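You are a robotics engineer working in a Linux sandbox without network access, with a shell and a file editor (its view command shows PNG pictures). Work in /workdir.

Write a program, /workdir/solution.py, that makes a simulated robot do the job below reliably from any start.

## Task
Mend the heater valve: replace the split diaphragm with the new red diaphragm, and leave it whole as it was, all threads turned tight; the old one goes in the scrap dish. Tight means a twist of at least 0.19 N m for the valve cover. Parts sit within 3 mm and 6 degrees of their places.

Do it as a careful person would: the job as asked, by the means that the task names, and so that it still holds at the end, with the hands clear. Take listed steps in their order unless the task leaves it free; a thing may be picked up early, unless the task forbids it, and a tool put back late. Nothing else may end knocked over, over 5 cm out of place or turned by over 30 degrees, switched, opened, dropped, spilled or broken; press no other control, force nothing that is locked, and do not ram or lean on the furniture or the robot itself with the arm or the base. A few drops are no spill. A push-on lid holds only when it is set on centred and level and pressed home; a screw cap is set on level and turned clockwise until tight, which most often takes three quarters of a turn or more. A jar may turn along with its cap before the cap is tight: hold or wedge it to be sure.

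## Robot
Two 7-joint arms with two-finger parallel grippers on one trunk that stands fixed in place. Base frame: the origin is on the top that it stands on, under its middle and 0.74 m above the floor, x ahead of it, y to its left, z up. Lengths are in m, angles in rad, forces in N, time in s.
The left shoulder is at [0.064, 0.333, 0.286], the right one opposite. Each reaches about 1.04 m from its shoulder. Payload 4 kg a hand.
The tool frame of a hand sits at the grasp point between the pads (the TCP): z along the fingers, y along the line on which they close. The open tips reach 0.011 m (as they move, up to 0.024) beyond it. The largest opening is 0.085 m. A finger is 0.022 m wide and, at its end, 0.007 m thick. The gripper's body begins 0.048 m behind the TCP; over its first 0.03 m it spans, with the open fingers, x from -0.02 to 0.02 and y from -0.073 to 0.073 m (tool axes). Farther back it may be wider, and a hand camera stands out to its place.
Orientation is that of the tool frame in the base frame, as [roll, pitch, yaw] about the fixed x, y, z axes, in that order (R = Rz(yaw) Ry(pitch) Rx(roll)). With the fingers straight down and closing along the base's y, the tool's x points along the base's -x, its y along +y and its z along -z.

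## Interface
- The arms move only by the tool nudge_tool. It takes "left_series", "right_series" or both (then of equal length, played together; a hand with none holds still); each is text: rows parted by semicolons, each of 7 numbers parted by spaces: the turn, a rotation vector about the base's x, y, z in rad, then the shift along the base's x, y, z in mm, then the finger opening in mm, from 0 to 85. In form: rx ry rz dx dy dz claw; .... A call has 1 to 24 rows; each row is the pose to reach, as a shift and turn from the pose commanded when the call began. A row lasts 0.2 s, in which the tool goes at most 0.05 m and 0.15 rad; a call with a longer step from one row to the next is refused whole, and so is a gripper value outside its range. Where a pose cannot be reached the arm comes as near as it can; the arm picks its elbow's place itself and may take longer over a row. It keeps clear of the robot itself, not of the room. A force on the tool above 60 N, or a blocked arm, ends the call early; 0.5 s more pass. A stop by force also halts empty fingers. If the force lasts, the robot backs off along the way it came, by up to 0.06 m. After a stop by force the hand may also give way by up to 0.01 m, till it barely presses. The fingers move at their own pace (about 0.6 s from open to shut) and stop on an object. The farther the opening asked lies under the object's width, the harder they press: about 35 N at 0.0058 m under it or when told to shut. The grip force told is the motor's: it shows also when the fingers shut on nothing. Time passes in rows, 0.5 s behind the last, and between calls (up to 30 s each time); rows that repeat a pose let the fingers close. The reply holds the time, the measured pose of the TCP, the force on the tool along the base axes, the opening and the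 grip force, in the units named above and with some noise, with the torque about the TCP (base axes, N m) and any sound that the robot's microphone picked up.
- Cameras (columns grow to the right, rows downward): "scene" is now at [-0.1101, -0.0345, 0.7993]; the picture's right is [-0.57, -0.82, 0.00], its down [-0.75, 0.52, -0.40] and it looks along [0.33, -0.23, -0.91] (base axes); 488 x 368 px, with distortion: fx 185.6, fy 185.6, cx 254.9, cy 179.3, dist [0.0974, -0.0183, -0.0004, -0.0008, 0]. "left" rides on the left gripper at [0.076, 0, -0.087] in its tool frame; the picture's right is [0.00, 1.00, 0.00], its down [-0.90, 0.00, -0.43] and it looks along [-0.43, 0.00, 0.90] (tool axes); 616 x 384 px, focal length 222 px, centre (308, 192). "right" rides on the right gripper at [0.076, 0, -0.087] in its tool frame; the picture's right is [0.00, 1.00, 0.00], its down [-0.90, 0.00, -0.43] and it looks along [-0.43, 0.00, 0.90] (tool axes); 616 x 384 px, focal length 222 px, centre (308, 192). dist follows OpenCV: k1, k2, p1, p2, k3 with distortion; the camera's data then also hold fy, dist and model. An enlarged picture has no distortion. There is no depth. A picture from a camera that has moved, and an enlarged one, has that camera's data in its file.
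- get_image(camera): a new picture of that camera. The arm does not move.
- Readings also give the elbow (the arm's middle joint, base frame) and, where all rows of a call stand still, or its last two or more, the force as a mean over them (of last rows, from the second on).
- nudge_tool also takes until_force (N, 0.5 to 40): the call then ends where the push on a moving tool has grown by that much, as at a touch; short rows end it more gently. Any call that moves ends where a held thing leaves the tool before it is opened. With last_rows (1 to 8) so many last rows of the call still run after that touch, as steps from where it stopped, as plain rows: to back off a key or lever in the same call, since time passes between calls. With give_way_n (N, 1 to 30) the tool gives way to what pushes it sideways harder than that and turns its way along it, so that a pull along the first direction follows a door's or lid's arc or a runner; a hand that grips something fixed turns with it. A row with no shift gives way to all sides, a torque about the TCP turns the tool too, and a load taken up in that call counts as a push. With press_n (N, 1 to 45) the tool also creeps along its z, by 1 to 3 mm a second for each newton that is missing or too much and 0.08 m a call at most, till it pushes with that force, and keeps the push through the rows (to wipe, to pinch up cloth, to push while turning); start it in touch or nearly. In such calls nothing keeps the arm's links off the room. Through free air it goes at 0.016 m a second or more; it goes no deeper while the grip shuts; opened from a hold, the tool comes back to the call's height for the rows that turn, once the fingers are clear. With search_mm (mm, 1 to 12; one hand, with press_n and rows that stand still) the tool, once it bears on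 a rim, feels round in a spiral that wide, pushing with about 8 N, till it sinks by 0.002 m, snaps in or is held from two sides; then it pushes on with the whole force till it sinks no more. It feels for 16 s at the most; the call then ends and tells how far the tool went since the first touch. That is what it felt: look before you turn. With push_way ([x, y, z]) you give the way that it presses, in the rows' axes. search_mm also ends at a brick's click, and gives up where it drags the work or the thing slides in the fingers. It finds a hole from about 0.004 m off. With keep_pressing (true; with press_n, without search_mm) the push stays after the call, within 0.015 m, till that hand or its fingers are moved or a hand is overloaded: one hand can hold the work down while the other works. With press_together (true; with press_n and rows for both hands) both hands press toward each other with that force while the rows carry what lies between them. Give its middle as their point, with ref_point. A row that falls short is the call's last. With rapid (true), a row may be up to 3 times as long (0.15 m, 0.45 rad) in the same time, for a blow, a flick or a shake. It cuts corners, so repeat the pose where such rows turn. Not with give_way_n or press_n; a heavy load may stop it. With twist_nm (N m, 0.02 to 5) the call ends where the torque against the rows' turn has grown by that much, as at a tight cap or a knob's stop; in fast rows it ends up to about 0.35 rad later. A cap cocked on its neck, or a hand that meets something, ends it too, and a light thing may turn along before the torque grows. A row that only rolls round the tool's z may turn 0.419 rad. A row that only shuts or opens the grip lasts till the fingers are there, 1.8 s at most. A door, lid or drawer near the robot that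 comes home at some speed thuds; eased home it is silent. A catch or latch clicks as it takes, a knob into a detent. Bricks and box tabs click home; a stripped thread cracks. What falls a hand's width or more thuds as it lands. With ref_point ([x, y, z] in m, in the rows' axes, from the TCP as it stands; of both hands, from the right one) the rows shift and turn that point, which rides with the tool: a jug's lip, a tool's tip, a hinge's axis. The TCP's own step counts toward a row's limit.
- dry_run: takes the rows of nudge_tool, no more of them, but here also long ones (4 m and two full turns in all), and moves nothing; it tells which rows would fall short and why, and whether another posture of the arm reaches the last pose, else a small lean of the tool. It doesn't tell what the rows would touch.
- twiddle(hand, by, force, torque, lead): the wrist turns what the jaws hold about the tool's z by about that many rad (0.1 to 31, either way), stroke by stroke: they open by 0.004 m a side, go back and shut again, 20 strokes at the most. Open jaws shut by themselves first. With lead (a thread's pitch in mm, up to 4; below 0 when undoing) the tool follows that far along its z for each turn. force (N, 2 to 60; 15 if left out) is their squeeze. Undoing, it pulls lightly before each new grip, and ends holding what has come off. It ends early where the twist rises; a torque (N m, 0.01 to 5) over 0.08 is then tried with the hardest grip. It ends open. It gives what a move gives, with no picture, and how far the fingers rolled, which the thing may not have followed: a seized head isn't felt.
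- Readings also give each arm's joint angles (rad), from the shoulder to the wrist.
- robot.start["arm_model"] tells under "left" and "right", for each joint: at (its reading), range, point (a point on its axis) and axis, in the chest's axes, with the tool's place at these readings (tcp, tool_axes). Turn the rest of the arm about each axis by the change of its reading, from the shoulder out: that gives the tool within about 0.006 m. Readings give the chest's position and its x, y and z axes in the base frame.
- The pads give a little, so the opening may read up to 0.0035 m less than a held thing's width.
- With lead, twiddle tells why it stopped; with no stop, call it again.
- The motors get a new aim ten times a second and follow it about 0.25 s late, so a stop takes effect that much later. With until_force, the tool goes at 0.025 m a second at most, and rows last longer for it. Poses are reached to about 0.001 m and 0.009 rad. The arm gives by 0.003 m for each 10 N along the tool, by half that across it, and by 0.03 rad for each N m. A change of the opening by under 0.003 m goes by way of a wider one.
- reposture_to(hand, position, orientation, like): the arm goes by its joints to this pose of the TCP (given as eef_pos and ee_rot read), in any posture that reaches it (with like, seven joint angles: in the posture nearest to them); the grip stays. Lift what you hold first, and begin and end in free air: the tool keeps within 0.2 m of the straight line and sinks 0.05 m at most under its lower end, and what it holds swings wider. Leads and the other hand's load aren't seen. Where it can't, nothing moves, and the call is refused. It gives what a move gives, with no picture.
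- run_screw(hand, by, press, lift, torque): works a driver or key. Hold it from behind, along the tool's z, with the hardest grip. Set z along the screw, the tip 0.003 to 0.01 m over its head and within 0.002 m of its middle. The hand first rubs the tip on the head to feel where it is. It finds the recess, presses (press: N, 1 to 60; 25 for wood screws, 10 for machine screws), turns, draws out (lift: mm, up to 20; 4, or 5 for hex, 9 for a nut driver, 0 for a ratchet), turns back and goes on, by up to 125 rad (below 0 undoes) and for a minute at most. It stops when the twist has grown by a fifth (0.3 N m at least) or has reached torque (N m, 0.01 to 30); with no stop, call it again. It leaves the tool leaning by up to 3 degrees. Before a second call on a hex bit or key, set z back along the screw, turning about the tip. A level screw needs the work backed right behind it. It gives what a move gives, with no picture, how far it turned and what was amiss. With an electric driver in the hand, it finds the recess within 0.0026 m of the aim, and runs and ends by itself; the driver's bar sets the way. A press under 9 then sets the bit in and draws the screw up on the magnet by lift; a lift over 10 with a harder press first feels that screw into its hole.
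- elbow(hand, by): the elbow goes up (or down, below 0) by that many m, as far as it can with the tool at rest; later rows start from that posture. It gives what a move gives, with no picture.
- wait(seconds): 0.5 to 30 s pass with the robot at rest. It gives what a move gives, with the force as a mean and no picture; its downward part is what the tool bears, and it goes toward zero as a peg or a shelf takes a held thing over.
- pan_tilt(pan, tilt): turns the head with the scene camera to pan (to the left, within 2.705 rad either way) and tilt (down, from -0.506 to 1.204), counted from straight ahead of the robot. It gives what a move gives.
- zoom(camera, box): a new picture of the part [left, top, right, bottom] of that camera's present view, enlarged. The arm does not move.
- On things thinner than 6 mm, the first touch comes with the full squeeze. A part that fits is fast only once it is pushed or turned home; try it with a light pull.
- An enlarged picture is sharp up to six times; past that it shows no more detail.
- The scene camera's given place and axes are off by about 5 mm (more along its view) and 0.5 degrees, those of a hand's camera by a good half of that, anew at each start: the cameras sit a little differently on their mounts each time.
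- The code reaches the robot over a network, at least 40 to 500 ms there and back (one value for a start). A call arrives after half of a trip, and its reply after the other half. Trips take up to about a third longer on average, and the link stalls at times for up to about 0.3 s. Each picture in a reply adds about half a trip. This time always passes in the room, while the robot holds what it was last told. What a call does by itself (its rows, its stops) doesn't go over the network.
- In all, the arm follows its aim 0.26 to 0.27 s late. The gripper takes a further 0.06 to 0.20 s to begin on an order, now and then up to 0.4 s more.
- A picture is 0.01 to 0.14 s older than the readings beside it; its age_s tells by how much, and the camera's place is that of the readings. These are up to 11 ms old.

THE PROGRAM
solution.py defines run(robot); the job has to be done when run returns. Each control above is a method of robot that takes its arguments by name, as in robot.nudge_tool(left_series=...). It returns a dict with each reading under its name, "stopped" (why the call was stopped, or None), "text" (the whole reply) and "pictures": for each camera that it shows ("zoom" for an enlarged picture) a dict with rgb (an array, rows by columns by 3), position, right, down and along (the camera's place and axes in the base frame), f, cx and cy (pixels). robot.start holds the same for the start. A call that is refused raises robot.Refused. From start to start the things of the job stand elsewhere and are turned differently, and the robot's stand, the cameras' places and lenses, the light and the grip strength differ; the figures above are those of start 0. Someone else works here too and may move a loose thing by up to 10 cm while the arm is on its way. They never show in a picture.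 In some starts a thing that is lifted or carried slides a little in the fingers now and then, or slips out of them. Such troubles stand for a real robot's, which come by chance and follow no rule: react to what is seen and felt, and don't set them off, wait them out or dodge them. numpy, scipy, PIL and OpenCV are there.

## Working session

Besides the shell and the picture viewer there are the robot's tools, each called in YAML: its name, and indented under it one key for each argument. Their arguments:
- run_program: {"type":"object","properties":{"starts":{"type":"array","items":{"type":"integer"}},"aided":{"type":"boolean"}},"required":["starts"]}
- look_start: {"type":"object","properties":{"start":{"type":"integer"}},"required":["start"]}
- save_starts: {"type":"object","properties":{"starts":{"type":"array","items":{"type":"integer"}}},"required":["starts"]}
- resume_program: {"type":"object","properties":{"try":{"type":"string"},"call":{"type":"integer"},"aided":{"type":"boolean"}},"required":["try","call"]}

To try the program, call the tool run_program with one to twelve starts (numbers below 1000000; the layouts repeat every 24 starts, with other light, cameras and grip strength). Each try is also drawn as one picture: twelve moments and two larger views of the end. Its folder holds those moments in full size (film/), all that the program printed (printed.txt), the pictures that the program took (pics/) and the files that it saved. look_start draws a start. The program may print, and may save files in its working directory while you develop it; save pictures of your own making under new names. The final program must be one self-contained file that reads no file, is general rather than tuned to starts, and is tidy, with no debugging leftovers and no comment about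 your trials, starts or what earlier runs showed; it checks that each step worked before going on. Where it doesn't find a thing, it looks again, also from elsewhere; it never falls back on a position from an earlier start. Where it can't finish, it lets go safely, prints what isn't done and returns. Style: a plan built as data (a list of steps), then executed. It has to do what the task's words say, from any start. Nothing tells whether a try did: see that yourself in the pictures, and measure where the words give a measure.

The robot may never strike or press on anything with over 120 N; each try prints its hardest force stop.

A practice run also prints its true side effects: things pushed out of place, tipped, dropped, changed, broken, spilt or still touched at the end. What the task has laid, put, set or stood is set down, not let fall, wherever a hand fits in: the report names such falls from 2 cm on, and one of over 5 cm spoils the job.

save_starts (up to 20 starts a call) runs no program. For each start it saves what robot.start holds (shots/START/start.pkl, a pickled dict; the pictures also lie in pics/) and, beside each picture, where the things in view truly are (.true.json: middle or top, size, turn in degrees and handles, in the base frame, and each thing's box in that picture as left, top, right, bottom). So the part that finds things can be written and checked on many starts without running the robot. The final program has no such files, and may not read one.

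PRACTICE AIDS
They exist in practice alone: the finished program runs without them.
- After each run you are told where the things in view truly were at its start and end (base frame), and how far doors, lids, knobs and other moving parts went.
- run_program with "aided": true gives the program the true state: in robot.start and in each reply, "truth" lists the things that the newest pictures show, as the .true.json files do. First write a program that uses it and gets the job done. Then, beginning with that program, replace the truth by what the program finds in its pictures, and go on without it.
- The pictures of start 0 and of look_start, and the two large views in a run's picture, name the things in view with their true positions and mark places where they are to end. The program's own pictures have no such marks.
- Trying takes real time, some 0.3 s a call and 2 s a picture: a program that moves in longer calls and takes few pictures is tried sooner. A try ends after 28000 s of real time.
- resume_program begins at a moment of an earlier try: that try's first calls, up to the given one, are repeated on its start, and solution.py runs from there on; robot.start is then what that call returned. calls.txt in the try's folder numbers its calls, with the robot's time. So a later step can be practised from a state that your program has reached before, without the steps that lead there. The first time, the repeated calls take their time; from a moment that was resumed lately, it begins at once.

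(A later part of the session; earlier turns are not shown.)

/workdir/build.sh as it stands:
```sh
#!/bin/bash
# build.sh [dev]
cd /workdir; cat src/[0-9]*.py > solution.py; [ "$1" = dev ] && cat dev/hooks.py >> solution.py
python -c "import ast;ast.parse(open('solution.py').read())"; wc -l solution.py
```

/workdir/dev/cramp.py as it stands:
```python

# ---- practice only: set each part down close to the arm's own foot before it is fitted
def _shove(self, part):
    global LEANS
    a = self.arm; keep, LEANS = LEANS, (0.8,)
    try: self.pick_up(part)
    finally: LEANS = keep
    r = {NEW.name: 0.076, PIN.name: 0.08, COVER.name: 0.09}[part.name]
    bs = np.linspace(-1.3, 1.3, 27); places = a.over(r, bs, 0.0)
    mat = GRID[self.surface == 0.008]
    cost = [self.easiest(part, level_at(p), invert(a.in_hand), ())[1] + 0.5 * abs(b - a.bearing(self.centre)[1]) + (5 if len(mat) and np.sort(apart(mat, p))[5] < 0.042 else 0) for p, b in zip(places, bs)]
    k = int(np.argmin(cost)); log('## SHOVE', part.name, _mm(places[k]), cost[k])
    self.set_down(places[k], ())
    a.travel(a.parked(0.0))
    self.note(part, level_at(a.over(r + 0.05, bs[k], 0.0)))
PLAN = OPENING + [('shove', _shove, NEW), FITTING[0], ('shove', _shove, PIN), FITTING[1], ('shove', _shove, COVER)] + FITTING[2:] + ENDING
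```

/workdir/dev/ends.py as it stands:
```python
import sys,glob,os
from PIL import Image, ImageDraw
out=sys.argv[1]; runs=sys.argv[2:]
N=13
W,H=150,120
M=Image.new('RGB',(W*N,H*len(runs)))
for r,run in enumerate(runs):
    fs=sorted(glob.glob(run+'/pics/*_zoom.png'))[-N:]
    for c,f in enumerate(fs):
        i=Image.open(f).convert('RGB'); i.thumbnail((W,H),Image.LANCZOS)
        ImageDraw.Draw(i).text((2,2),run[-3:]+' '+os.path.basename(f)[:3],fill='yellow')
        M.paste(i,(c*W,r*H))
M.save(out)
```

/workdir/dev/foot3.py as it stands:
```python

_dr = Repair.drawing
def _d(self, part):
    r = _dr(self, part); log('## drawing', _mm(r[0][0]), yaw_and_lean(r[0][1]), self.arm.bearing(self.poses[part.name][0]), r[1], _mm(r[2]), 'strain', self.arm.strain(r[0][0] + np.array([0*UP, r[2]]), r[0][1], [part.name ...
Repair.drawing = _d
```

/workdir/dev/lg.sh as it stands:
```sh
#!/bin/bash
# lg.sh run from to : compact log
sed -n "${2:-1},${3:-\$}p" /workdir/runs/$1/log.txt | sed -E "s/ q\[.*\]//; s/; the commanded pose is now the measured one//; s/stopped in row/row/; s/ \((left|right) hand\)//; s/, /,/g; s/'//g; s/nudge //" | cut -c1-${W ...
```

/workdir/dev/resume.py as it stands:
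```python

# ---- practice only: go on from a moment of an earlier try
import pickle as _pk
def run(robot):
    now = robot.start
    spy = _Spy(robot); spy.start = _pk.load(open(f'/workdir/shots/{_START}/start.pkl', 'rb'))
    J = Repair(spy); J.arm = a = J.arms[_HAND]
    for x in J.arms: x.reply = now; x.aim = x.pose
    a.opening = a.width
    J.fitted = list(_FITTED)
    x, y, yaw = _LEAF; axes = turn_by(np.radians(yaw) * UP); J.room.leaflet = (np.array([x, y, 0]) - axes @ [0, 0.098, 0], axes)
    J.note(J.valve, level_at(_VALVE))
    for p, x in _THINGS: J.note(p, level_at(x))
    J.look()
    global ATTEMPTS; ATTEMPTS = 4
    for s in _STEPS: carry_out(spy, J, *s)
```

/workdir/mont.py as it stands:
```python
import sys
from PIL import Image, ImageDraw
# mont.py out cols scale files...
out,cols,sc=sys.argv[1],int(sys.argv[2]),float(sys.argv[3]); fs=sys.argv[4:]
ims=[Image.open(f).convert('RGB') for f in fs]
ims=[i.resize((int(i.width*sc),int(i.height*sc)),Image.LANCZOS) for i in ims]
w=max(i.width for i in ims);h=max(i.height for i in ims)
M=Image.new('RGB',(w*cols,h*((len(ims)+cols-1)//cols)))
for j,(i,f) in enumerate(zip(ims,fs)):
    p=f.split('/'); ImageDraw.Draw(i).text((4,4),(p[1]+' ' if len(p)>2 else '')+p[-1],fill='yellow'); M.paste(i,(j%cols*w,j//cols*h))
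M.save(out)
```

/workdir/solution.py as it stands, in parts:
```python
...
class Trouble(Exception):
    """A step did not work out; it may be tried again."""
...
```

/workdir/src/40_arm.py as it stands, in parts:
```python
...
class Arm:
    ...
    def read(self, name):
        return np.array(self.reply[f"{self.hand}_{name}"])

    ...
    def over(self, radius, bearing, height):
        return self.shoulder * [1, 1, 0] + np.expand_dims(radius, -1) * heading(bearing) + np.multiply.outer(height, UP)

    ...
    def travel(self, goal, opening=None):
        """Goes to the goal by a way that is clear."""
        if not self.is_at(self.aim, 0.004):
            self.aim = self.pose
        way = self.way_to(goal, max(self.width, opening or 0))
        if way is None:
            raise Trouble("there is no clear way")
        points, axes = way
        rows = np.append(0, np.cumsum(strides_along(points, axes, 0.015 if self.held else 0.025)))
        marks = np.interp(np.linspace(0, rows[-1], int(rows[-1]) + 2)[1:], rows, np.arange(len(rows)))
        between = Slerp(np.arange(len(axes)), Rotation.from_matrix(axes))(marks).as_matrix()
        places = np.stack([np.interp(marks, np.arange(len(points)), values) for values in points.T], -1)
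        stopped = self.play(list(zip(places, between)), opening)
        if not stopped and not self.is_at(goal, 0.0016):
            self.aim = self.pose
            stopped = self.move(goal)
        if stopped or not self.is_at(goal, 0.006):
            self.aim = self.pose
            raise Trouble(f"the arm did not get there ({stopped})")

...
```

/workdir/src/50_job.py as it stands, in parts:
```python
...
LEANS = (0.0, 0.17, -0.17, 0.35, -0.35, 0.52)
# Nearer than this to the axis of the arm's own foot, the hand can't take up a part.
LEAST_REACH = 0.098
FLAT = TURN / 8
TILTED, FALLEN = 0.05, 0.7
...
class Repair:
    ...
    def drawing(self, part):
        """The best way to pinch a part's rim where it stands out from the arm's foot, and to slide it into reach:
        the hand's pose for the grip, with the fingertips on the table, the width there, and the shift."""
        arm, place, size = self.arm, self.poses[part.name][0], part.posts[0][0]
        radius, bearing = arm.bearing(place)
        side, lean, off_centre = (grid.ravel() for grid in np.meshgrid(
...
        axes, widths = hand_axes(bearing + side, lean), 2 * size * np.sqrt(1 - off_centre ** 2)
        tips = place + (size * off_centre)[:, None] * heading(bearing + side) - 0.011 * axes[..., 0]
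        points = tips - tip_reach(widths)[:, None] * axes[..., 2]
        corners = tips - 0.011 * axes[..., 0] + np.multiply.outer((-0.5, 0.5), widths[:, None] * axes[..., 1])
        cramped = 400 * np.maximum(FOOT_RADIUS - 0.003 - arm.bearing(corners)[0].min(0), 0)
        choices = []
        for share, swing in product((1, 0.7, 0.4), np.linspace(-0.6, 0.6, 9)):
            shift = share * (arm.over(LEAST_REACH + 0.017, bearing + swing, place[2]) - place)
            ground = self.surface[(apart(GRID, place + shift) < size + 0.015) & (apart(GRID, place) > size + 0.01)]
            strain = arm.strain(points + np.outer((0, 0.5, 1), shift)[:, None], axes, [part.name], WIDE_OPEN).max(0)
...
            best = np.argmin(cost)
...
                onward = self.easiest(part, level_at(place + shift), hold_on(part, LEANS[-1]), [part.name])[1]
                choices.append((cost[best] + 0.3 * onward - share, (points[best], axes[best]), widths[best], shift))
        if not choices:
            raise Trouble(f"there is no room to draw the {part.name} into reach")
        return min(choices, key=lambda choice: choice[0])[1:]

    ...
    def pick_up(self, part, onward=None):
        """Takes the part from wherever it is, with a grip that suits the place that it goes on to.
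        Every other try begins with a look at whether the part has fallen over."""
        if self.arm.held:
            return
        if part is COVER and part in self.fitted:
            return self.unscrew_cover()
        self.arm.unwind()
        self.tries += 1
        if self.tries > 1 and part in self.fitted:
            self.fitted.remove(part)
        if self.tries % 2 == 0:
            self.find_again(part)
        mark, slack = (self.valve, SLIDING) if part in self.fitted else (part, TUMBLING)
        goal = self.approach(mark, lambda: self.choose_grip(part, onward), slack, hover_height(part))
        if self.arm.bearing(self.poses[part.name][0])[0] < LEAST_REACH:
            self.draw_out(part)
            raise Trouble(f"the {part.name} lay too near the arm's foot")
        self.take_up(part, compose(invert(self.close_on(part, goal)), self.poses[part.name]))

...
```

```bash
cd /workdir && r=$(ls -dt runs/*start971528 | head -1); echo $r; W=170 dev/lg.sh ${r#runs/} | sed 's/np.float64//g' | head -50; grep drawing $r/log.txt | sed 's/np.float64//g'
```

```text
runs/069_start971528
== fit the red diaphragm
  1 l x2  t274.7 p[170.9,334.7,73.1] y23 l29.8 F[1.6,-0.4,-0.6] M[0.02,0.03,0.01]  w0.0352 g0.0 
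  2 zoom left
    fit red diaphragm  q0.00 at[165.0,333.0,0.0] tilt0.0 err[57.0,-17.0,0.0] T0 
    spot red diaphragm -> [126.0,342.0,4.0] 0.1s
    fit red diaphragm  q1.00 at[108.5,351.0,-0.1] tilt1.8 err[0.5,1.0,-0.1] T0 
  3 l x2  t276.2 p[160.6,371.6,73.7] y23 l29.7 F[0.8,-0.7,0.9] M[-0.01,-0.01,0.01]  w0.0352 g0.1 
  4 zoom left
    fit red diaphragm  q1.00 at[108.5,351.3,-0.1] tilt1.6 err[0.5,1.3,-0.1] T0 
  5 get_image left
## drawing [116.9,354.2,20.7] ((0.3386218729108022),(0.75)) ((0.05290857919868612),(0.4136218729108022)) 0.05527855280305374 [25.0
  6 l x3  t278.7 p[134.5,360.3,74.0] y20 l41.9 F[-0.3,0.4,-0.6] M[0.0,-0.02,-0.03]  w0.0669 g0.1 
  7 l x1  t279.6 p[130.4,360.4,50.2] y20 l43.0 F[0.0,1.2,-0.1] M[-0.02,-0.01,0.03]  w0.0669 g0.1 
  8 l x11 {until_force: 3} t282.5 p[116.6,355.4,23.9] y20 l42.9 F[0.0,-0.3,-1.1] M[0.03,0.01,0.02]  w0.0669 g0.2 
  9 l x16 {until_force: 3} t284.4 p[117.2,354.2,20.4] y20 l42.9 F[0.5,-0.6,0.4] M[0.01,0.03,0.0]  w0.0669 g0.2 STOP row 6: the force on the tool changed by as much as was
  10 l x1  t285.2 p[115.8,354.5,22.4] y20 l43.0 F[0.8,0.0,0.0] M[0.01,0.0,0.02]  w0.0669 g0.0 
  11 l x2  t286.7 p[115.5,354.6,22.5] y20 l43.1 F[0.7,-0.8,-0.3] M[0.01,-0.06,-0.02]  w0.0565 g21.6 
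  12 l x7 {until_force: 6} t288.8 p[140.6,358.1,22.4] y20 l43.1 F[-0.6,0.3,-0.4] M[0.0,0.05,0.01]  w0.0565 g21.4 
  13 l x2  t290.1 p[140.4,358.0,22.3] y20 l43.0 F[0.1,0.1,0.2] M[0.03,-0.01,0.02]  w0.0666 g0.0 
  14 l x4  t291.6 p[152.8,363.7,51.6] y20 l43.0 F[0.0,0.0,0.1] M[0.03,0.0,-0.02]  w0.0666 g0.1 
!! Trouble("the red diaphragm lay too near the arms foot") [fit_in,pick_up]
  15 l x2  t292.6 p[152.7,363.7,51.6] y20 l43.1 F[-0.5,0.5,-0.7] M[-0.02,0.03,0.0]  w0.0666 g0.1 
  16 l x12  t295.7 p[153.4,364.2,169.0] y20 l43.1 F[-0.1,0.2,0.4] M[-0.02,0.01,0.0]  w0.0666 g0.0 
== fit the red diaphragm
  17 l x9  t298.2 p[161.9,352.5,72.7] y-7 l30.2 F[0.2,0.2,-0.3] M[0.01,-0.01,0.0]  w0.0666 g0.1 
  18 l x1  t299.1 p[162.9,350.5,73.8] y-7 l29.9 F[-0.4,0.3,0.5] M[0.01,0.02,0.0]  w0.0666 g0.1 
  19 zoom left
    fit red diaphragm  q1.00 at[132.2,355.8,0.3] tilt1.1 err[0.2,0.8,0.3] T0 
  20 get_image left
## drawing [133.6,356.3,21.5] ((0.343108156687606),(0.55)) ((0.07656341542697805),(0.3431081566876061)) 0.0559299561952269 [40.8,-
  21 l x6  t302.3 p[146.7,359.8,52.2] y20 l31.3 F[1.0,0.8,-0.5] M[0.02,-0.03,-0.02]  w0.0666 g0.0 
  22 l x1  t303.1 p[148.4,361.3,51.2] y20 l31.8 F[-0.2,-0.3,0.8] M[0.02,-0.03,-0.02]  w0.0666 g0.1 
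  23 l x11 {until_force: 3} t306.1 p[134.4,356.8,24.0] y20 l31.7 F[-0.8,0.7,0.4] M[0.01,0.0,0.0]  w0.0666 g0.0 
  24 l x16 {until_force: 3} t308.1 p[134.5,356.8,20.6] y20 l31.7 F[0.2,-0.3,1.0] M[0.01,0.0,0.0]  w0.0666 g0.0 STOP row 7: the force on the tool changed by as much as was
  25 l x1  t308.9 p[134.5,356.8,23.6] y20 l31.2 F[0.3,-0.2,-0.6] M[0.0,0.01,0.0]  w0.0666 g0.0 
  26 l x2  t310.4 p[134.4,356.9,23.3] y20 l31.1 F[0.8,-0.9,-0.1] M[0.02,-0.01,-0.01]  w0.0564 g21.7 
  27 l x11 {until_force: 6} t313.3 p[174.7,352.0,23.8] y20 l31.2 F[-0.2,0.0,-0.2] M[-0.02,0.02,0.01]  w0.0564 g21.5 
  28 l x2  t314.8 p[175.2,352.6,23.7] y20 l31.2 F[0.2,1.2,0.1] M[0.0,-0.03,0.0]  w0.0667 g0.0 
  29 l x4  t316.2 p[189.8,357.3,54.4] y20 l31.1 F[-0.2,-0.2,-0.8] M[0.0,-0.02,0.0]  w0.0667 g0.0 
!! Trouble("the red diaphragm lay too near the arms foot") [fit_in,pick_up]
  30 l x2  t317.3 p[189.7,357.3,54.2] y20 l31.2 F[0.0,-0.2,0.0] M[0.01,0.02,0.04]  w0.0667 g0.1 
  31 l x12  t320.4 p[189.1,358.3,169.9] y20 l31.1 F[-0.3,-0.5,-0.1] M[0.0,0.0,0.0]  w0.0667 g0.1 
== fit the red diaphragm
  32 l x6  t322.6 p[178.2,353.3,73.1] y30 l29.8 F[0.8,-0.3,0.3] M[0.04,0.0,-0.05]  w0.0667 g0.0 
  33 zoom left
    fit red diaphragm  q1.00 at[173.1,352.5,0.1] tilt0.9 err[0.1,0.5,0.1] T0 
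  34 l x1  t323.8 p[178.8,354.7,72.6] y30 l29.6 F[-0.7,-0.1,0.4] M[-0.02,0.0,-0.01]  w0.0356 g0.0 
  35 l x9 {until_force: 8} t326.3 p[177.6,356.6,32.7] y30 l29.6 F[0.1,1.1,0.6] M[0.0,-0.03,0.04]  w0.0356 g0.1 
  36 zoom left
    fit red diaphragm  q1.00 at[173.7,352.8,0.1] tilt0.0 err[0.7,0.8,0.1] T0 
## drawing [116.9, 354.2, 20.7] ((0.3386218729108022), (0.75)) ((0.05290857919868612), (0.4136218729108022)) 0.05527855280305374 [25.0, 3.5, 0.0] strain [0.8672 0.6333]
## drawing [133.6, 356.3, 21.5] ((0.343108156687606), (0.55)) ((0.07656341542697805), (0.3431081566876061)) 0.0559299561952269 [40.8, -3.7, 0.0] strain [1.2617 1.2856]
```

```bash
cd /workdir && sed -i "s|    a.opening = a.width|    a.opening = a.width; d = _json.loads(open(f'/workdir/runs/054_start{_START}/views.jsonl').readlines()[-1]); a.mount[:] = d['mount']; a.gains[:] = d['gains']|; s/ATTEMPTS = 4/ATTEMPTS = 6/" dev/resume.py && ./build.sh dev; cat dev/resume.py dev/foot3.py >> solution.py; tail -3 runs/060_start32/solution.py >> solution.py
```

```text
1965 solution.py
```

resume_program:
  try: "054_start32"
  call: 147
  aided: true

```text
start 32: the program ran to its end; ended at 344 s after 41 calls; force stops 0; side effects: none; picture: runs/070_start32/film.png
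truly, at the start (base frame, m): heater valve middle [0.279, 0.282, 0.028], turned -90.0 degrees; red diaphragm middle [0.165, 0.333, 0.009], turned 32.0 degrees; push pin middle [0.279, 0.282, 0.081], turned -90.0 degrees; valve cover middle [0.279, 0.282, 0.072], turned -90.0 degrees; scrap top [0.125, 0.087, 0.004], turned -87.0 degrees; heater valve leaflet middle [0.446, 0.207, 0.133], turned -91.0 degrees; scrap dish middle [0.125, 0.087, 0.01], turned -87.0 degrees; repair mat middle [0.188, 0.507, 0.004], turned -99.0 degrees
truly, at the end (base frame, m): heater valve middle [0.279, 0.282, 0.028], turned -90.0 degrees; red diaphragm middle [0.279, 0.281, 0.059], turned 32.0 degrees; push pin middle [0.271, 0.13, 0.028], turned -150.0 degrees; valve cover middle [0.211, 0.47, 0.035], turned -180.0 degrees; split diaphragm middle [0.127, 0.085, 0.013], turned -127.0 degrees; scrap top [0.125, 0.087, 0.004], turned -87.0 degrees; heater valve leaflet middle [0.446, 0.207, 0.133], turned -91.0 degrees; repair mat middle [0.188, 0.507, 0.004], turned -99.0 degrees; scrap dish middle [0.125, 0.087, 0.01], turned -87.0 degrees
fit the red diaphragm: the red diaphragm lay too near the arm's foot
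```

```bash
cd /workdir && r=$(ls -dt runs/*start32 | head -1); echo $r; grep -A10 drawing $r/log.txt | sed -E 's/np.float64//g; s/ q\[.*\]//; s/M\[[^]]*\]//' | cut -c1-170 | head -40; ./build.sh dev; cat dev/resume.py dev/foot3.py >> solution.py; tail -3 runs/059_start43/solution.py >> solution.py; sed -n 2,16p dev/cramp.py >> solution.py; echo "_STEPS = [FITTING[1], ('shove', _shove, COVER), FITTING[2]]" >> solution.py; tail -5 solution.py | cut -c1-100
```

```text
runs/070_start32
## drawing [133.0, 295.8, 21.2] ((-0.9979402031451771), (0.6)) ((0.076021920427149), (-0.39794020314517714)) 0.05527855280305374 [6.0, -56.8, 0.0] strain [0.81   0.6726]
  9 nudge l x6  t298.6 p[145.8, 290.6, 52.2] y-57 l34.3 F[-1.0, 0.2, -1.4]   w0.0657 g0.1 
  10 nudge l x1  t299.4 p[147.0, 289.5, 50.8] y-57 l34.1 F[-0.1, -1.1, -0.5]   w0.0657 g0.1 
  11 nudge l x11 {'until_force': 3} t302.2 p[133.5, 295.8, 24.5] y-57 l34.2 F[-0.8, -0.2, 0.1]   w0.0657 g0.0 
  12 nudge l x16 {'until_force': 3} t304.1 p[133.4, 295.6, 20.7] y-57 l34.1 F[-0.6, -0.5, 1.1]   w0.0657 g0.1 STOP stopped in row 6 (left hand): the force on the tool cha
  13 nudge l x1  t304.9 p[133.2, 296.0, 23.3] y-57 l34.3 F[0.4, 0.4, -0.1]   w0.0657 g0.1 
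  14 nudge l x2  t306.1 p[132.8, 296.1, 23.5] y-57 l34.3 F[0.1, 0.2, -0.1]   w0.0557 g16.4 
  15 nudge l x15 {'until_force': 6} t309.7 p[138.9, 239.5, 23.1] y-57 l34.4 F[0.2, 1.5, 2.6]   w0.0557 g16.7 
  16 nudge l x2  t310.9 p[138.8, 238.7, 22.9] y-57 l34.4 F[-0.2, -0.1, 0.8]   w0.0669 g0.1 
  17 nudge l x4  t312.3 p[152.7, 233.2, 51.9] y-57 l34.4 F[1.3, -0.2, -0.5]   w0.0669 g0.1 
!! Trouble("the red diaphragm lay too near the arm's foot") ['fit_in', 'pick_up']
1965 solution.py
    self.set_down(places[k], ())
    a.travel(a.parked(0.0))
    self.note(part, level_at(a.over(r + 0.05, bs[k], 0.0)))
PLAN = OPENING + [('shove', _shove, NEW), FITTING[0], ('shove', _shove, PIN), FITTING[1], ('shove', 
_STEPS = [FITTING[1], ('shove', _shove, COVER), FITTING[2]]
```

resume_program:
  try: "054_start43"
  call: 272
  aided: true

```text
start 43: the program ran to its end; ended at 747 s after 140 calls; force stops 0; side effects: none; picture: runs/071_start43/film.png
truly, at the start (base frame, m): heater valve middle [0.247, -0.363, 0.028], turned -105.0 degrees; red diaphragm middle [0.401, -0.276, 0.009], turned 150.0 degrees; valve cover middle [0.247, -0.363, 0.072], turned -105.0 degrees; scrap top [0.384, -0.491, 0.004], turned -68.0 degrees; scrap dish middle [0.384, -0.491, 0.01], turned -68.0 degrees; heater valve leaflet middle [0.452, -0.087, 0.133], turned -47.0 degrees
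truly, at the end (base frame, m): heater valve middle [0.248, -0.363, 0.028], turned -104.0 degrees; red diaphragm middle [0.248, -0.363, 0.059], turned -165.0 degrees; push pin middle [0.247, -0.363, 0.081], turned -68.0 degrees; valve cover middle [0.248, -0.363, 0.077], turned 105.0 degrees; split diaphragm middle [0.387, -0.49, 0.013], turned -119.0 degrees; scrap top [0.384, -0.491, 0.004], turned -68.0 degrees; scrap dish middle [0.384, -0.491, 0.01], turned -68.0 degrees; repair mat middle [0.132, -0.138, 0.004], turned -25.0 degrees; heater valve leaflet middle [0.452, -0.087, 0.133], turned -47.0 degrees
fit the push pin: the push pin lay too near the arm's foot
shove: the valve cover is not between the fingers
shove: the valve cover is not between the fingers
shove: the valve cover is not between the fingers
shove: the valve cover is not between the fingers
shove: the valve cover is not between the fingers
shove: the valve cover is not between the fingers
```

```bash
cd /workdir && r=$(ls -dt runs/*start43 | head -1); echo $r; grep -A10 drawing $r/log.txt | sed -E 's/np.float64//g; s/ q\[.*\]//; s/M\[[^]]*\]//' | cut -c1-170 | head -50; grep SHOVE $r/log.txt
```

```text
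runs/071_start43
## drawing [116.8, -387.5, 23.3] ((-0.7910803300912675), (0.55)) ((0.07824655179661495), (-0.7910803300912674)) 0.03695372105756063 [12.7, -37.3, 0.0] strain [1.0864 1.06
  7 nudge r x3  t512.0 p[127.2, -398.8, 93.7] y-45 l31.3 F[-1.7, 0.2, -0.6]   w0.0466 g0.1 
  8 nudge r x1  t512.9 p[126.3, -398.6, 91.2] y-45 l31.8 F[-0.2, -0.6, -0.3]   w0.0466 g0.1 
  9 nudge r x22 {'until_force': 3} t518.1 p[117.3, -387.7, 25.6] y-45 l31.8 F[0.0, -0.4, 0.0]   w0.0466 g0.0 
  10 nudge r x17 {'until_force': 3} t519.5 p[116.9, -387.9, 24.1] y-45 l31.7 F[0.0, -0.5, 0.2]   w0.0466 g0.3 STOP stopped in row 4 (right hand): the force on the tool ch
  11 nudge r x1  t520.7 p[116.2, -387.1, 26.1] y-45 l31.6 F[0.9, 0.1, 0.4]   w0.0466 g0.1 
  12 nudge r x2  t522.0 p[116.1, -387.2, 26.2] y-45 l31.5 F[-0.4, -0.7, 0.5]   w0.0357 g11.6 
  13 nudge r x10 {'until_force': 6} t524.8 p[129.0, -424.7, 26.4] y-45 l31.5 F[0.2, 0.9, -0.5]   w0.0357 g12.2 
  14 nudge r x2  t526.1 p[129.9, -424.8, 26.5] y-45 l31.5 F[0.5, 0.2, -0.8]   w0.0467 g0.0 
  15 nudge r x7  t528.2 p[140.5, -434.5, 94.8] y-45 l31.4 F[0.3, -0.3, 0.7]   w0.0467 g0.2 
!! Trouble("the push pin lay too near the arm's foot") ['fit_in', 'pick_up']
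```

```bash
cd /workdir && python - <<'E'
p='src/50_job.py'; s=open(p).read()
s=s.replace('''# Nearer than this to the axis of the arm's own foot, the hand can't take up a part.
LEAST_REACH = 0.098
''','''# How far from the axis of the arm's own foot a part must lie to be taken up: at all, and with ease.
LEAST_REACH, EASY_REACH = 0.085, 0.098
''')
s=s.replace("arm.over(LEAST_REACH + 0.017,","arm.over(EASY_REACH + 0.017,")
s=s.replace("[0] < LEAST_REACH:\n","[0] < (EASY_REACH if self.tries % 2 else LEAST_REACH):\n")
open(p,'w').write(s)
p='src/40_arm.py'; s=open(p).read()
s=s.replace('''raise Trouble(f"the arm did not get there ({stopped})")''','''raise Trouble(stopped or "the arm fell short of its goal")''')
open(p,'w').write(s)
E
./build.sh; awk 'length>120' solution.py; diff dev/solution_v61.py solution.py; python -m pyflakes solution.py 2>&1 | head; cp solution.py dev/solution_v72.py; cp -r src dev/src_v72
```

```text
1890 solution.py
595c595
< LINK_RADIUS, CLEARANCE = 0.055, 0.012
---
> FOOT_RADIUS, LINK_RADIUS, CLEARANCE = 0.05, 0.055, 0.012
655c655
<         room.fixed += [(*self.shoulder[:2], 0.050, 0.0, 0.20), (*self.shoulder[:2], 0.068, 0.20, 0.35)]
---
>         room.fixed += [(*self.shoulder[:2], FOOT_RADIUS, 0.0, 0.20), (*self.shoulder[:2], 0.068, 0.20, 0.35)]
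934c934
<             raise Trouble(f"the arm did not get there ({stopped})")
---
>             raise Trouble(stopped or "the arm fell short of its goal")
949,950c949,950
< # Nearer than this to the axis of the arm's own foot, the hand can't grip.
< LEAST_REACH = 0.098
---
> # How far from the axis of the arm's own foot a part must lie to be taken up: at all, and with ease.
> LEAST_REACH, EASY_REACH = 0.085, 0.098
1088a1089,1096
>     def may_lie_at(self, thing, place):
>         """Whether the place is in the valve, or clear of all that could be taken for the thing."""
>         if place[2] > 0.02:
>             return apart(place, self.centre) < 0.03
>         if thing in (NEW, COVER) and self.arm.bearing(place)[0] < FOOT_RADIUS + 0.01:
>             return True
>         return self.room.distance(place, set(self.room.things) - set(LOOKALIKES.get(thing.name, ()))) > 0.008
> 
1098,1101c1106,1107
<         others = set(self.room.things) - set(LOOKALIKES.get(thing.name, ()))
<         places = [place for score, place in sorted(found, key=lambda peak: -peak[0]) if score > least]
<         return [place for place in places
<                 if (apart(place, self.centre) < 0.03 if place[2] > 0.02 else self.room.distance(place, others) > 0.008)]
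---
>         found = sorted(found, key=lambda peak: -peak[0])
>         return [place for score, place in found if score > least and self.may_lie_at(thing, place)]
1436,1439c1442,1445
<     def pushing(self, part):
<         """The best way to push a part past the arm's foot and into reach, with an upright side of the shut fingers:
<         the hand's pose at the start, with the fingertips on the table, and the shift."""
<         arm, place, size, choices = self.arm, self.poses[part.name][0], part.posts[0][0], []
---
>     def drawing(self, part):
>         """The best way to pinch a part's rim where it stands out from the arm's foot, and to slide it into reach:
>         the hand's pose for the grip, with the fingertips on the table, the width there, and the shift."""
>         arm, place, size = self.arm, self.poses[part.name][0], part.posts[0][0]
1441,1456c1447,1463
<         for angle in np.outer((1, -1), np.linspace(1, 1.75, 6)).ravel():
<             way = heading(bearing + angle)
<             far = np.sqrt((LEAST_REACH + 0.017) ** 2 - (radius * np.sin(angle)) ** 2) - radius * np.cos(angle)
<             end, behind = place + far * way, place - (size + 0.004) * way
<             cost = self.easiest(part, level_at(end), hold_on(part, LEANS[-1]), [part.name])[1] + 0.3 * abs(angle)
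<             cost += 200 * max(0.07 - arm.bearing(behind)[0], 0)
<             ground = self.surface[(apart(GRID, end) < size + 0.01) & (apart(GRID, place) > size + 0.01)]
<             if np.mean(np.abs(ground - place[2]) < 0.005) < 0.8:
<                 continue
<             for lean, spin in product(np.linspace(0.5, 0.9, 5), (-TURN / 4, 0, TURN / 4)):
<                 leaning = hand_axes(bearing + angle - np.copysign(TURN / 4, angle), lean)
<                 below, ahead = (0.007, 0.011) if spin else (0.011, 0.007)
<                 point = behind - ahead * way - leaning @ [below, 0, tip_reach(SHUT_TIGHT)]
<                 points, axes = point + np.array([0.03 * UP, 0 * way, far * way]), leaning @ turn_by(spin * UP)
<                 strain = arm.strain(points, axes, [part.name], SHUT_TIGHT).max()
<                 choices.append((cost + strain, (point, axes), far * way))
---
>         side, lean, off_centre = (grid.ravel() for grid in np.meshgrid(
>             np.linspace(-0.75, 0.75, 21), np.linspace(0.5, 0.75, 6), np.linspace(0.05, 0.6, 6)))
>         axes, widths = hand_axes(bearing + side, lean), 2 * size * np.sqrt(1 - off_centre ** 2)
>         tips = place + (size * off_centre)[:, None] * heading(bearing + side) - 0.011 * axes[..., 0]
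>         points = tips - tip_reach(widths)[:, None] * axes[..., 2]
>         corners = tips - 0.011 * axes[..., 0] + np.multiply.outer((-0.5, 0.5), widths[:, None] * axes[..., 1])
>         cramped = 400 * np.maximum(FOOT_RADIUS - 0.003 - arm.bearing(corners)[0].min(0), 0)
>         choices = []
>         for share, swing in product((1, 0.7, 0.4), np.linspace(-0.6, 0.6, 9)):
>             shift = share * (arm.over(EASY_REACH + 0.017, bearing + swing, place[2]) - place)
>             ground = self.surface[(apart(GRID, place + shift) < size + 0.015) & (apart(GRID, place) > size + 0.01)]
>             strain = arm.strain(points + np.outer((0, 0.5, 1), shift)[:, None], axes, [part.name], WIDE_OPEN).max(0)
>             cost = np.where(strain < 1.35, strain + cramped + 4 * off_centre ** 2 + 0.2 * np.abs(side), np.inf)
>             best = np.argmin(cost)
>             if cost[best] < 4 and np.mean(np.abs(ground - place[2]) < 0.005) > 0.8:
>                 onward = self.easiest(part, level_at(place + shift), hold_on(part, LEANS[-1]), [part.name])[1]
>                 choices.append((cost[best] + 0.3 * onward - share, (points[best], axes[best]), widths[best], shift))
1458c1465
<             raise Trouble(f"there is no room to push the {part.name} into reach")
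---
>             raise Trouble(f"there is no room to draw the {part.name} into reach")
1461,1463c1468,1475
<     def push_clear(self, part):
<         arm, (goal, shift) = self.arm, self.pushing(part)
<         arm.fingers(SHUT_TIGHT)
---
>     def draw_out(self, part):
>         """Slides a part away from the arm's foot.  The fingertips first feel for the table."""
>         self.look()
>         arm, (goal, width, shift) = self.arm, self.drawing(part)
>         opening = min(2 * part.posts[0][0] + 0.01, WIDE_OPEN)
>         growth = (tip_reach(width) - tip_reach(opening)) * -goal[1][2, 2]
>         away = (height_of(part) + 0.012) * UP + 0.015 * heading(arm.bearing(goal[0])[1])
>         arm.travel((goal[0] + away, goal[1]), opening)
1465,1470c1477,1486
<             arm.travel(raised(goal, 0.03))
<             if arm.move(raised(goal, -0.008), step=0.002, until_force=3) and arm.is_at(goal, 0.005):
<                 arm.move(raised(arm.pose, 0.001))
<                 arm.move((arm.aim[0] + shift, arm.aim[1]), step=0.004, until_force=5)
<                 self.note(part, level_at(self.poses[part.name][0] + shift))
<                 self.tries = 0
---
>             if arm.move(raised(goal, 0.004), step=0.003, until_force=3) \
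>                     or not arm.move(raised(goal, -0.012), step=0.001, until_force=3) \
>                     or not arm.is_at(raised(goal, -growth), 0.004):
>                 raise Trouble(f"the fingers did not get round the {part.name}")
>             arm.move(raised(goal, arm.pose[0][2] - goal[0][2] + growth + 0.001))
>             arm.fingers(width - 0.005)
>             arm.move((arm.aim[0] + shift, arm.aim[1]), step=0.004, until_force=6)
>             self.note(part, level_at(self.poses[part.name][0] + (arm.pose[0] - goal[0]) * [1, 1, 0]))
>             self.tries = 0
>             arm.fingers(opening)
1472d1487
<             away = 0.06 * heading(arm.bearing(arm.pose[0])[1]) - 0.015 * unit(shift) + 0.09 * UP
1490,1491c1505,1506
<         if self.arm.bearing(self.poses[part.name][0])[0] < LEAST_REACH:
<             self.push_clear(part)
---
>         if self.arm.bearing(self.poses[part.name][0])[0] < (EASY_REACH if self.tries % 2 else LEAST_REACH):
>             self.draw_out(part)
python3.13: No module named pyflakes
```

run_program:
  starts: [500004,159445,507662,701103,261304,966137,395826,501595,822140,844965,540190,201383]

```text
start 500004: the program ran to its end; ended at 543 s after 249 calls; force stops 0; side effects: none; picture: runs/072_start500004/film.png
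truly, at the start (base frame, m): heater valve middle [0.326, 0.203, 0.028], turned 151.0 degrees; red diaphragm middle [0.509, 0.202, 0.017], turned 7.0 degrees; push pin middle [0.326, 0.203, 0.081], turned 151.0 degrees; valve cover middle [0.326, 0.203, 0.072], turned 151.0 degrees; scrap top [0.13, 0.176, 0.004], turned -164.0 degrees; heater valve leaflet middle [0.357, -0.107, 0.133], turned -169.0 degrees; repair mat middle [0.54, 0.175, 0.004], turned 180.0 degrees; scrap dish middle [0.13, 0.176, 0.01], turned -164.0 degrees
truly, at the end (base frame, m): heater valve middle [0.327, 0.203, 0.028], turned 151.0 degrees; push pin middle [0.327, 0.203, 0.081], turned 159.0 degrees; valve cover middle [0.327, 0.203, 0.072], turned -163.0 degrees; split diaphragm middle [0.13, 0.177, 0.013], turned 76.0 degrees; scrap top [0.13, 0.176, 0.004], turned -164.0 degrees; scrap dish middle [0.13, 0.176, 0.01], turned -164.0 degrees; heater valve leaflet middle [0.357, -0.107, 0.133], turned -169.0 degrees; repair mat middle [0.54, 0.175, 0.004], turned 180.0 degrees
The valve is mended.

start 159445: the program ran to its end; ended at 528 s after 251 calls; force stops 0; side effects: none; picture: runs/072_start159445/film.png
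truly, at the start (base frame, m): heater valve middle [0.355, 0.179, 0.028], turned 172.0 degrees; red diaphragm middle [0.249, 0.075, 0.009], turned 108.0 degrees; push pin middle [0.355, 0.179, 0.081], turned 172.0 degrees; valve cover middle [0.355, 0.179, 0.072], turned 172.0 degrees; scrap top [0.135, 0.167, 0.004], turned -178.0 degrees; heater valve leaflet middle [0.304, -0.107, 0.133], turned -170.0 degrees; repair mat middle [0.585, 0.137, 0.004], turned -178.0 degrees; scrap dish middle [0.135, 0.167, 0.01], turned -178.0 degrees
truly, at the end (base frame, m): heater valve middle [0.354, 0.179, 0.028], turned 171.0 degrees; valve cover middle [0.354, 0.179, 0.072], turned -128.0 degrees; split diaphragm middle [0.134, 0.165, 0.013], turned 126.0 degrees; scrap top [0.135, 0.167, 0.004], turned -178.0 degrees; scrap dish middle [0.135, 0.167, 0.01], turned -178.0 degrees; heater valve leaflet middle [0.304, -0.107, 0.133], turned -170.0 degrees
The valve is mended.

start 507662: the program ran to its end; ended at 684 s after 279 calls; force stops 0; side effects: none; picture: runs/072_start507662/film.png
truly, at the start (base frame, m): heater valve middle [0.346, -0.283, 0.028], turned -53.0 degrees; red diaphragm middle [0.252, -0.151, 0.015], turned -122.0 degrees; push pin middle [0.346, -0.283, 0.081], turned -53.0 degrees; valve cover middle [0.346, -0.283, 0.072], turned -53.0 degrees; scrap top [0.398, -0.475, 0.004], turned -71.0 degrees; heater valve leaflet middle [0.435, -0.095, 0.133], turned -45.0 degrees; scrap dish middle [0.398, -0.475, 0.01], turned -71.0 degrees
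truly, at the end (base frame, m): heater valve middle [0.347, -0.282, 0.028], turned -53.0 degrees; red diaphragm middle [0.347, -0.282, 0.059], turned -161.0 degrees; push pin middle [0.347, -0.282, 0.081], turned -62.0 degrees; valve cover middle [0.347, -0.282, 0.072], turned -5.0 degrees; split diaphragm middle [0.401, -0.475, 0.013], turned -105.0 degrees; scrap top [0.398, -0.475, 0.004], turned -71.0 degrees; scrap dish middle [0.398, -0.475, 0.01], turned -71.0 degrees; heater valve leaflet middle [0.435, -0.095, 0.133], turned -45.0 degrees
The valve is mended.

start 701103: the program ran to its end; ended at 555 s after 250 calls; force stops 0; side effects: none; picture: runs/072_start701103/film.png
truly, at the start (base frame, m): heater valve middle [0.351, -0.23, 0.028], turned -37.0 degrees; red diaphragm middle [0.152, -0.059, 0.017], turned -37.0 degrees; push pin middle [0.351, -0.23, 0.081], turned -37.0 degrees; valve cover middle [0.351, -0.23, 0.072], turned -37.0 degrees; scrap top [0.402, -0.466, 0.004], turned -23.0 degrees; heater valve leaflet middle [0.487, -0.129, 0.133], turned -46.0 degrees; scrap dish middle [0.402, -0.466, 0.01], turned -23.0 degrees
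truly, at the end (base frame, m): heater valve middle [0.35, -0.231, 0.028], turned -37.0 degrees; red diaphragm middle [0.351, -0.232, 0.059], turned -89.0 degrees; valve cover middle [0.35, -0.231, 0.072], turned 7.0 degrees; split diaphragm middle [0.402, -0.465, 0.013], turned -75.0 degrees; scrap top [0.402, -0.465, 0.004], turned -23.0 degrees; scrap dish middle [0.402, -0.465, 0.01], turned -23.0 degrees; heater valve leaflet middle [0.487, -0.129, 0.133], turned -46.0 degrees
The valve is mended.

start 261304: the program ran to its end; ended at 588 s after 245 calls; force stops 0; side effects: none; picture: runs/072_start261304/film.png
truly, at the start (base frame, m): heater valve middle [0.352, -0.248, 0.028], turned -44.0 degrees; red diaphragm middle [0.138, -0.185, 0.017], turned 133.0 degrees; push pin middle [0.352, -0.248, 0.081], turned -44.0 degrees; valve cover middle [0.352, -0.248, 0.072], turned -44.0 degrees; scrap top [0.422, -0.458, 0.004], turned -44.0 degrees; heater valve leaflet middle [0.507, -0.15, 0.133], turned -44.0 degrees; scrap dish middle [0.422, -0.458, 0.01], turned -44.0 degrees
truly, at the end (base frame, m): heater valve middle [0.352, -0.246, 0.028], turned -44.0 degrees; red diaphragm middle [0.352, -0.246, 0.059], turned 72.0 degrees; valve cover middle [0.352, -0.246, 0.072], turned 7.0 degrees; split diaphragm middle [0.425, -0.457, 0.013], turned -73.0 degrees; scrap top [0.422, -0.458, 0.004], turned -44.0 degrees; scrap dish middle [0.422, -0.458, 0.01], turned -44.0 degrees; heater valve leaflet middle [0.507, -0.15, 0.133], turned -44.0 degrees
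The valve is mended.

start 966137: the program ran to its end; ended at 532 s after 258 calls; force stops 0; side effects: none; picture: runs/072_start966137/film.png
truly, at the start (base frame, m): heater valve middle [0.314, 0.179, 0.028], turned 156.0 degrees; red diaphragm middle [0.491, 0.057, 0.014], turned -39.0 degrees; push pin middle [0.314, 0.179, 0.081], turned 156.0 degrees; valve cover middle [0.314, 0.179, 0.072], turned 156.0 degrees; scrap top [0.128, 0.139, 0.004], turned 157.0 degrees; heater valve leaflet middle [0.334, -0.104, 0.133], turned 177.0 degrees; repair mat middle [0.58, 0.139, 0.004], turned 160.0 degrees; scrap dish middle [0.128, 0.139, 0.01], turned 157.0 degrees
truly, at the end (base frame, m): heater valve middle [0.314, 0.178, 0.028], turned 157.0 degrees; push pin middle [0.313, 0.178, 0.081], turned 159.0 degrees; valve cover middle [0.314, 0.178, 0.072], turned -139.0 degrees; split diaphragm middle [0.128, 0.138, 0.013], turned 82.0 degrees; scrap top [0.128, 0.139, 0.004], turned 157.0 degrees; scrap dish middle [0.128, 0.139, 0.01], turned 157.0 degrees; heater valve leaflet middle [0.334, -0.104, 0.133], turned 177.0 degrees
The valve is mended.

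start 395826: the program ran to its end; ended at 548 s after 266 calls; force stops 0; side effects: none; picture: runs/072_start395826/film.png
truly, at the start (base frame, m): heater valve middle [0.176, 0.233, 0.028], turned -91.0 degrees; red diaphragm middle [0.286, 0.293, 0.009], turned -8.0 degrees; valve cover middle [0.176, 0.233, 0.072], turned -91.0 degrees; scrap top [0.149, 0.082, 0.004], turned -85.0 degrees; heater valve leaflet middle [0.449, 0.325, 0.133], turned -95.0 degrees; repair mat middle [0.169, 0.535, 0.004], turned -129.0 degrees; scrap dish middle [0.149, 0.082, 0.01], turned -85.0 degrees
truly, at the end (base frame, m): heater valve middle [0.177, 0.234, 0.028], turned -90.0 degrees; valve cover middle [0.177, 0.234, 0.072], turned -31.0 degrees; split diaphragm middle [0.15, 0.081, 0.013], turned -134.0 degrees; scrap top [0.149, 0.082, 0.004], turned -85.0 degrees; scrap dish middle [0.149, 0.082, 0.01], turned -85.0 degrees; heater valve leaflet middle [0.449, 0.325, 0.133], turned -95.0 degrees
put the cover aside: the arm fell short of its goal
The valve is mended.

start 501595: the program ran to its end; ended at 644 s after 320 calls; force stops 0; side effects: none; picture: runs/072_start501595/film.png
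truly, at the start (base frame, m): heater valve middle [0.247, -0.363, 0.028], turned -105.0 degrees; red diaphragm middle [0.401, -0.276, 0.009], turned 150.0 degrees; push pin middle [0.247, -0.363, 0.081], turned -105.0 degrees; valve cover middle [0.247, -0.363, 0.072], turned -105.0 degrees; scrap top [0.384, -0.491, 0.004], turned -68.0 degrees; heater valve leaflet middle [0.452, -0.087, 0.133], turned -47.0 degrees; scrap dish middle [0.384, -0.491, 0.01], turned -68.0 degrees
truly, at the end (base frame, m): heater valve middle [0.243, -0.36, 0.028], turned -105.0 degrees; push pin middle [0.244, -0.361, 0.081], turned -171.0 degrees; valve cover middle [0.243, -0.36, 0.072], turned -98.0 degrees; split diaphragm middle [0.385, -0.491, 0.013], turned -142.0 degrees; scrap top [0.384, -0.491, 0.004], turned -68.0 degrees; scrap dish middle [0.384, -0.491, 0.01], turned -68.0 degrees; heater valve leaflet middle [0.452, -0.087, 0.133], turned -47.0 degrees
fit the red diaphragm: the red diaphragm slipped out of the fingers
fit the push pin: the push pin is not between the fingers
set the cover on: the valve cover does not go in
The valve is mended.

start 822140: the program ran to its end; ended at 595 s after 282 calls; force stops 0; side effects: none; picture: runs/072_start822140/film.png
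truly, at the start (base frame, m): heater valve middle [0.315, 0.245, 0.028], turned 137.0 degrees; red diaphragm middle [0.267, 0.119, 0.009], turned 108.0 degrees; push pin middle [0.315, 0.245, 0.081], turned 137.0 degrees; valve cover middle [0.315, 0.245, 0.072], turned 137.0 degrees; scrap top [0.134, 0.156, 0.004], turned -178.0 degrees; heater valve leaflet middle [0.366, -0.109, 0.133], turned 178.0 degrees; scrap dish middle [0.134, 0.156, 0.01], turned -178.0 degrees; repair mat middle [0.558, 0.254, 0.004], turned 178.0 degrees
truly, at the end (base frame, m): heater valve middle [0.312, 0.246, 0.028], turned 138.0 degrees; valve cover middle [0.312, 0.246, 0.072], turned -164.0 degrees; split diaphragm middle [0.135, 0.158, 0.013], turned 47.0 degrees; scrap top [0.134, 0.156, 0.004], turned -178.0 degrees; scrap dish middle [0.134, 0.156, 0.01], turned -178.0 degrees; heater valve leaflet middle [0.366, -0.109, 0.133], turned 178.0 degrees
fit the push pin: the push pin is not between the fingers
fit the push pin: the fingers met something on the way to the fallen push pin
The valve is mended.

start 844965: the program ran to its end; ended at 524 s after 250 calls; force stops 0; side effects: none; picture: runs/072_start844965/film.png
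truly, at the start (base frame, m): heater valve middle [0.281, -0.367, 0.028], turned -62.0 degrees; red diaphragm middle [0.161, -0.16, 0.017], turned 56.0 degrees; push pin middle [0.281, -0.367, 0.081], turned -62.0 degrees; valve cover middle [0.281, -0.367, 0.072], turned -62.0 degrees; scrap top [0.411, -0.456, 0.004], turned -52.0 degrees; heater valve leaflet middle [0.478, -0.12, 0.133], turned -34.0 degrees; scrap dish middle [0.411, -0.456, 0.01], turned -52.0 degrees
truly, at the end (base frame, m): heater valve middle [0.281, -0.369, 0.028], turned -62.0 degrees; red diaphragm middle [0.281, -0.369, 0.059], turned -20.0 degrees; push pin middle [0.28, -0.369, 0.081], turned -70.0 degrees; valve cover middle [0.281, -0.369, 0.072], turned -11.0 degrees; split diaphragm middle [0.411, -0.458, 0.013], turned -69.0 degrees; scrap top [0.411, -0.456, 0.004], turned -52.0 degrees; scrap dish middle [0.411, -0.456, 0.01], turned -52.0 degrees; heater valve leaflet middle [0.478, -0.12, 0.133], turned -34.0 degrees
The valve is mended.

start 540190: the program ran to its end; ended at 558 s after 268 calls; force stops 0; side effects: none; picture: runs/072_start540190/film.png
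truly, at the start (base frame, m): heater valve middle [0.231, 0.26, 0.028], turned -105.0 degrees; red diaphragm middle [0.279, 0.431, 0.014], turned -82.0 degrees; push pin middle [0.231, 0.26, 0.081], turned -105.0 degrees; valve cover middle [0.231, 0.26, 0.072], turned -105.0 degrees; scrap top [0.149, 0.077, 0.004], turned -87.0 degrees; heater valve leaflet middle [0.452, 0.23, 0.133], turned -93.0 degrees; repair mat middle [0.175, 0.49, 0.004], turned -90.0 degrees; scrap dish middle [0.149, 0.077, 0.01], turned -87.0 degrees
truly, at the end (base frame, m): heater valve middle [0.232, 0.26, 0.028], turned -105.0 degrees; valve cover middle [0.232, 0.26, 0.072], turned -76.0 degrees; split diaphragm middle [0.151, 0.078, 0.013], turned -165.0 degrees; scrap top [0.149, 0.077, 0.004], turned -87.0 degrees; scrap dish middle [0.149, 0.077, 0.01], turned -87.0 degrees; heater valve leaflet middle [0.452, 0.23, 0.133], turned -93.0 degrees
The valve is mended.

start 201383: the program ran to its end; ended at 534 s after 257 calls; force stops 0; side effects: none; picture: runs/072_start201383/film.png
truly, at the start (base frame, m): heater valve middle [0.319, 0.227, 0.028], turned -169.0 degrees; red diaphragm middle [0.413, 0.109, 0.009], turned 146.0 degrees; push pin middle [0.319, 0.227, 0.081], turned -169.0 degrees; valve cover middle [0.319, 0.227, 0.072], turned -169.0 degrees; scrap top [0.138, 0.199, 0.004], turned 173.0 degrees; heater valve leaflet middle [0.346, -0.095, 0.133], turned 176.0 degrees; repair mat middle [0.556, 0.212, 0.004], turned -161.0 degrees; scrap dish middle [0.138, 0.199, 0.01], turned 173.0 degrees
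truly, at the end (base frame, m): heater valve middle [0.316, 0.229, 0.028], turned -172.0 degrees; push pin middle [0.316, 0.229, 0.081], turned -171.0 degrees; valve cover middle [0.316, 0.229, 0.072], turned -119.0 degrees; split diaphragm middle [0.139, 0.198, 0.013], turned 115.0 degrees; scrap top [0.138, 0.199, 0.004], turned 173.0 degrees; scrap dish middle [0.138, 0.199, 0.01], turned 173.0 degrees; heater valve leaflet middle [0.346, -0.095, 0.133], turned 176.0 degrees; repair mat middle [0.556, 0.212, 0.004], turned -161.0 degrees
The valve is mended.
```

```bash
cd /workdir && python dev/ends.py /tmp/e1.png runs/072_*; python mont.py /tmp/m1.png 7 0.42 $(ls runs/072_start822140/pics/*.png | tail -38 | head -28);  python mont.py /tmp/m2.png 8 0.38 $(ls runs/072_start501595/pics/*.png | tail -58 | head -52)
```

```text
(no output)
```

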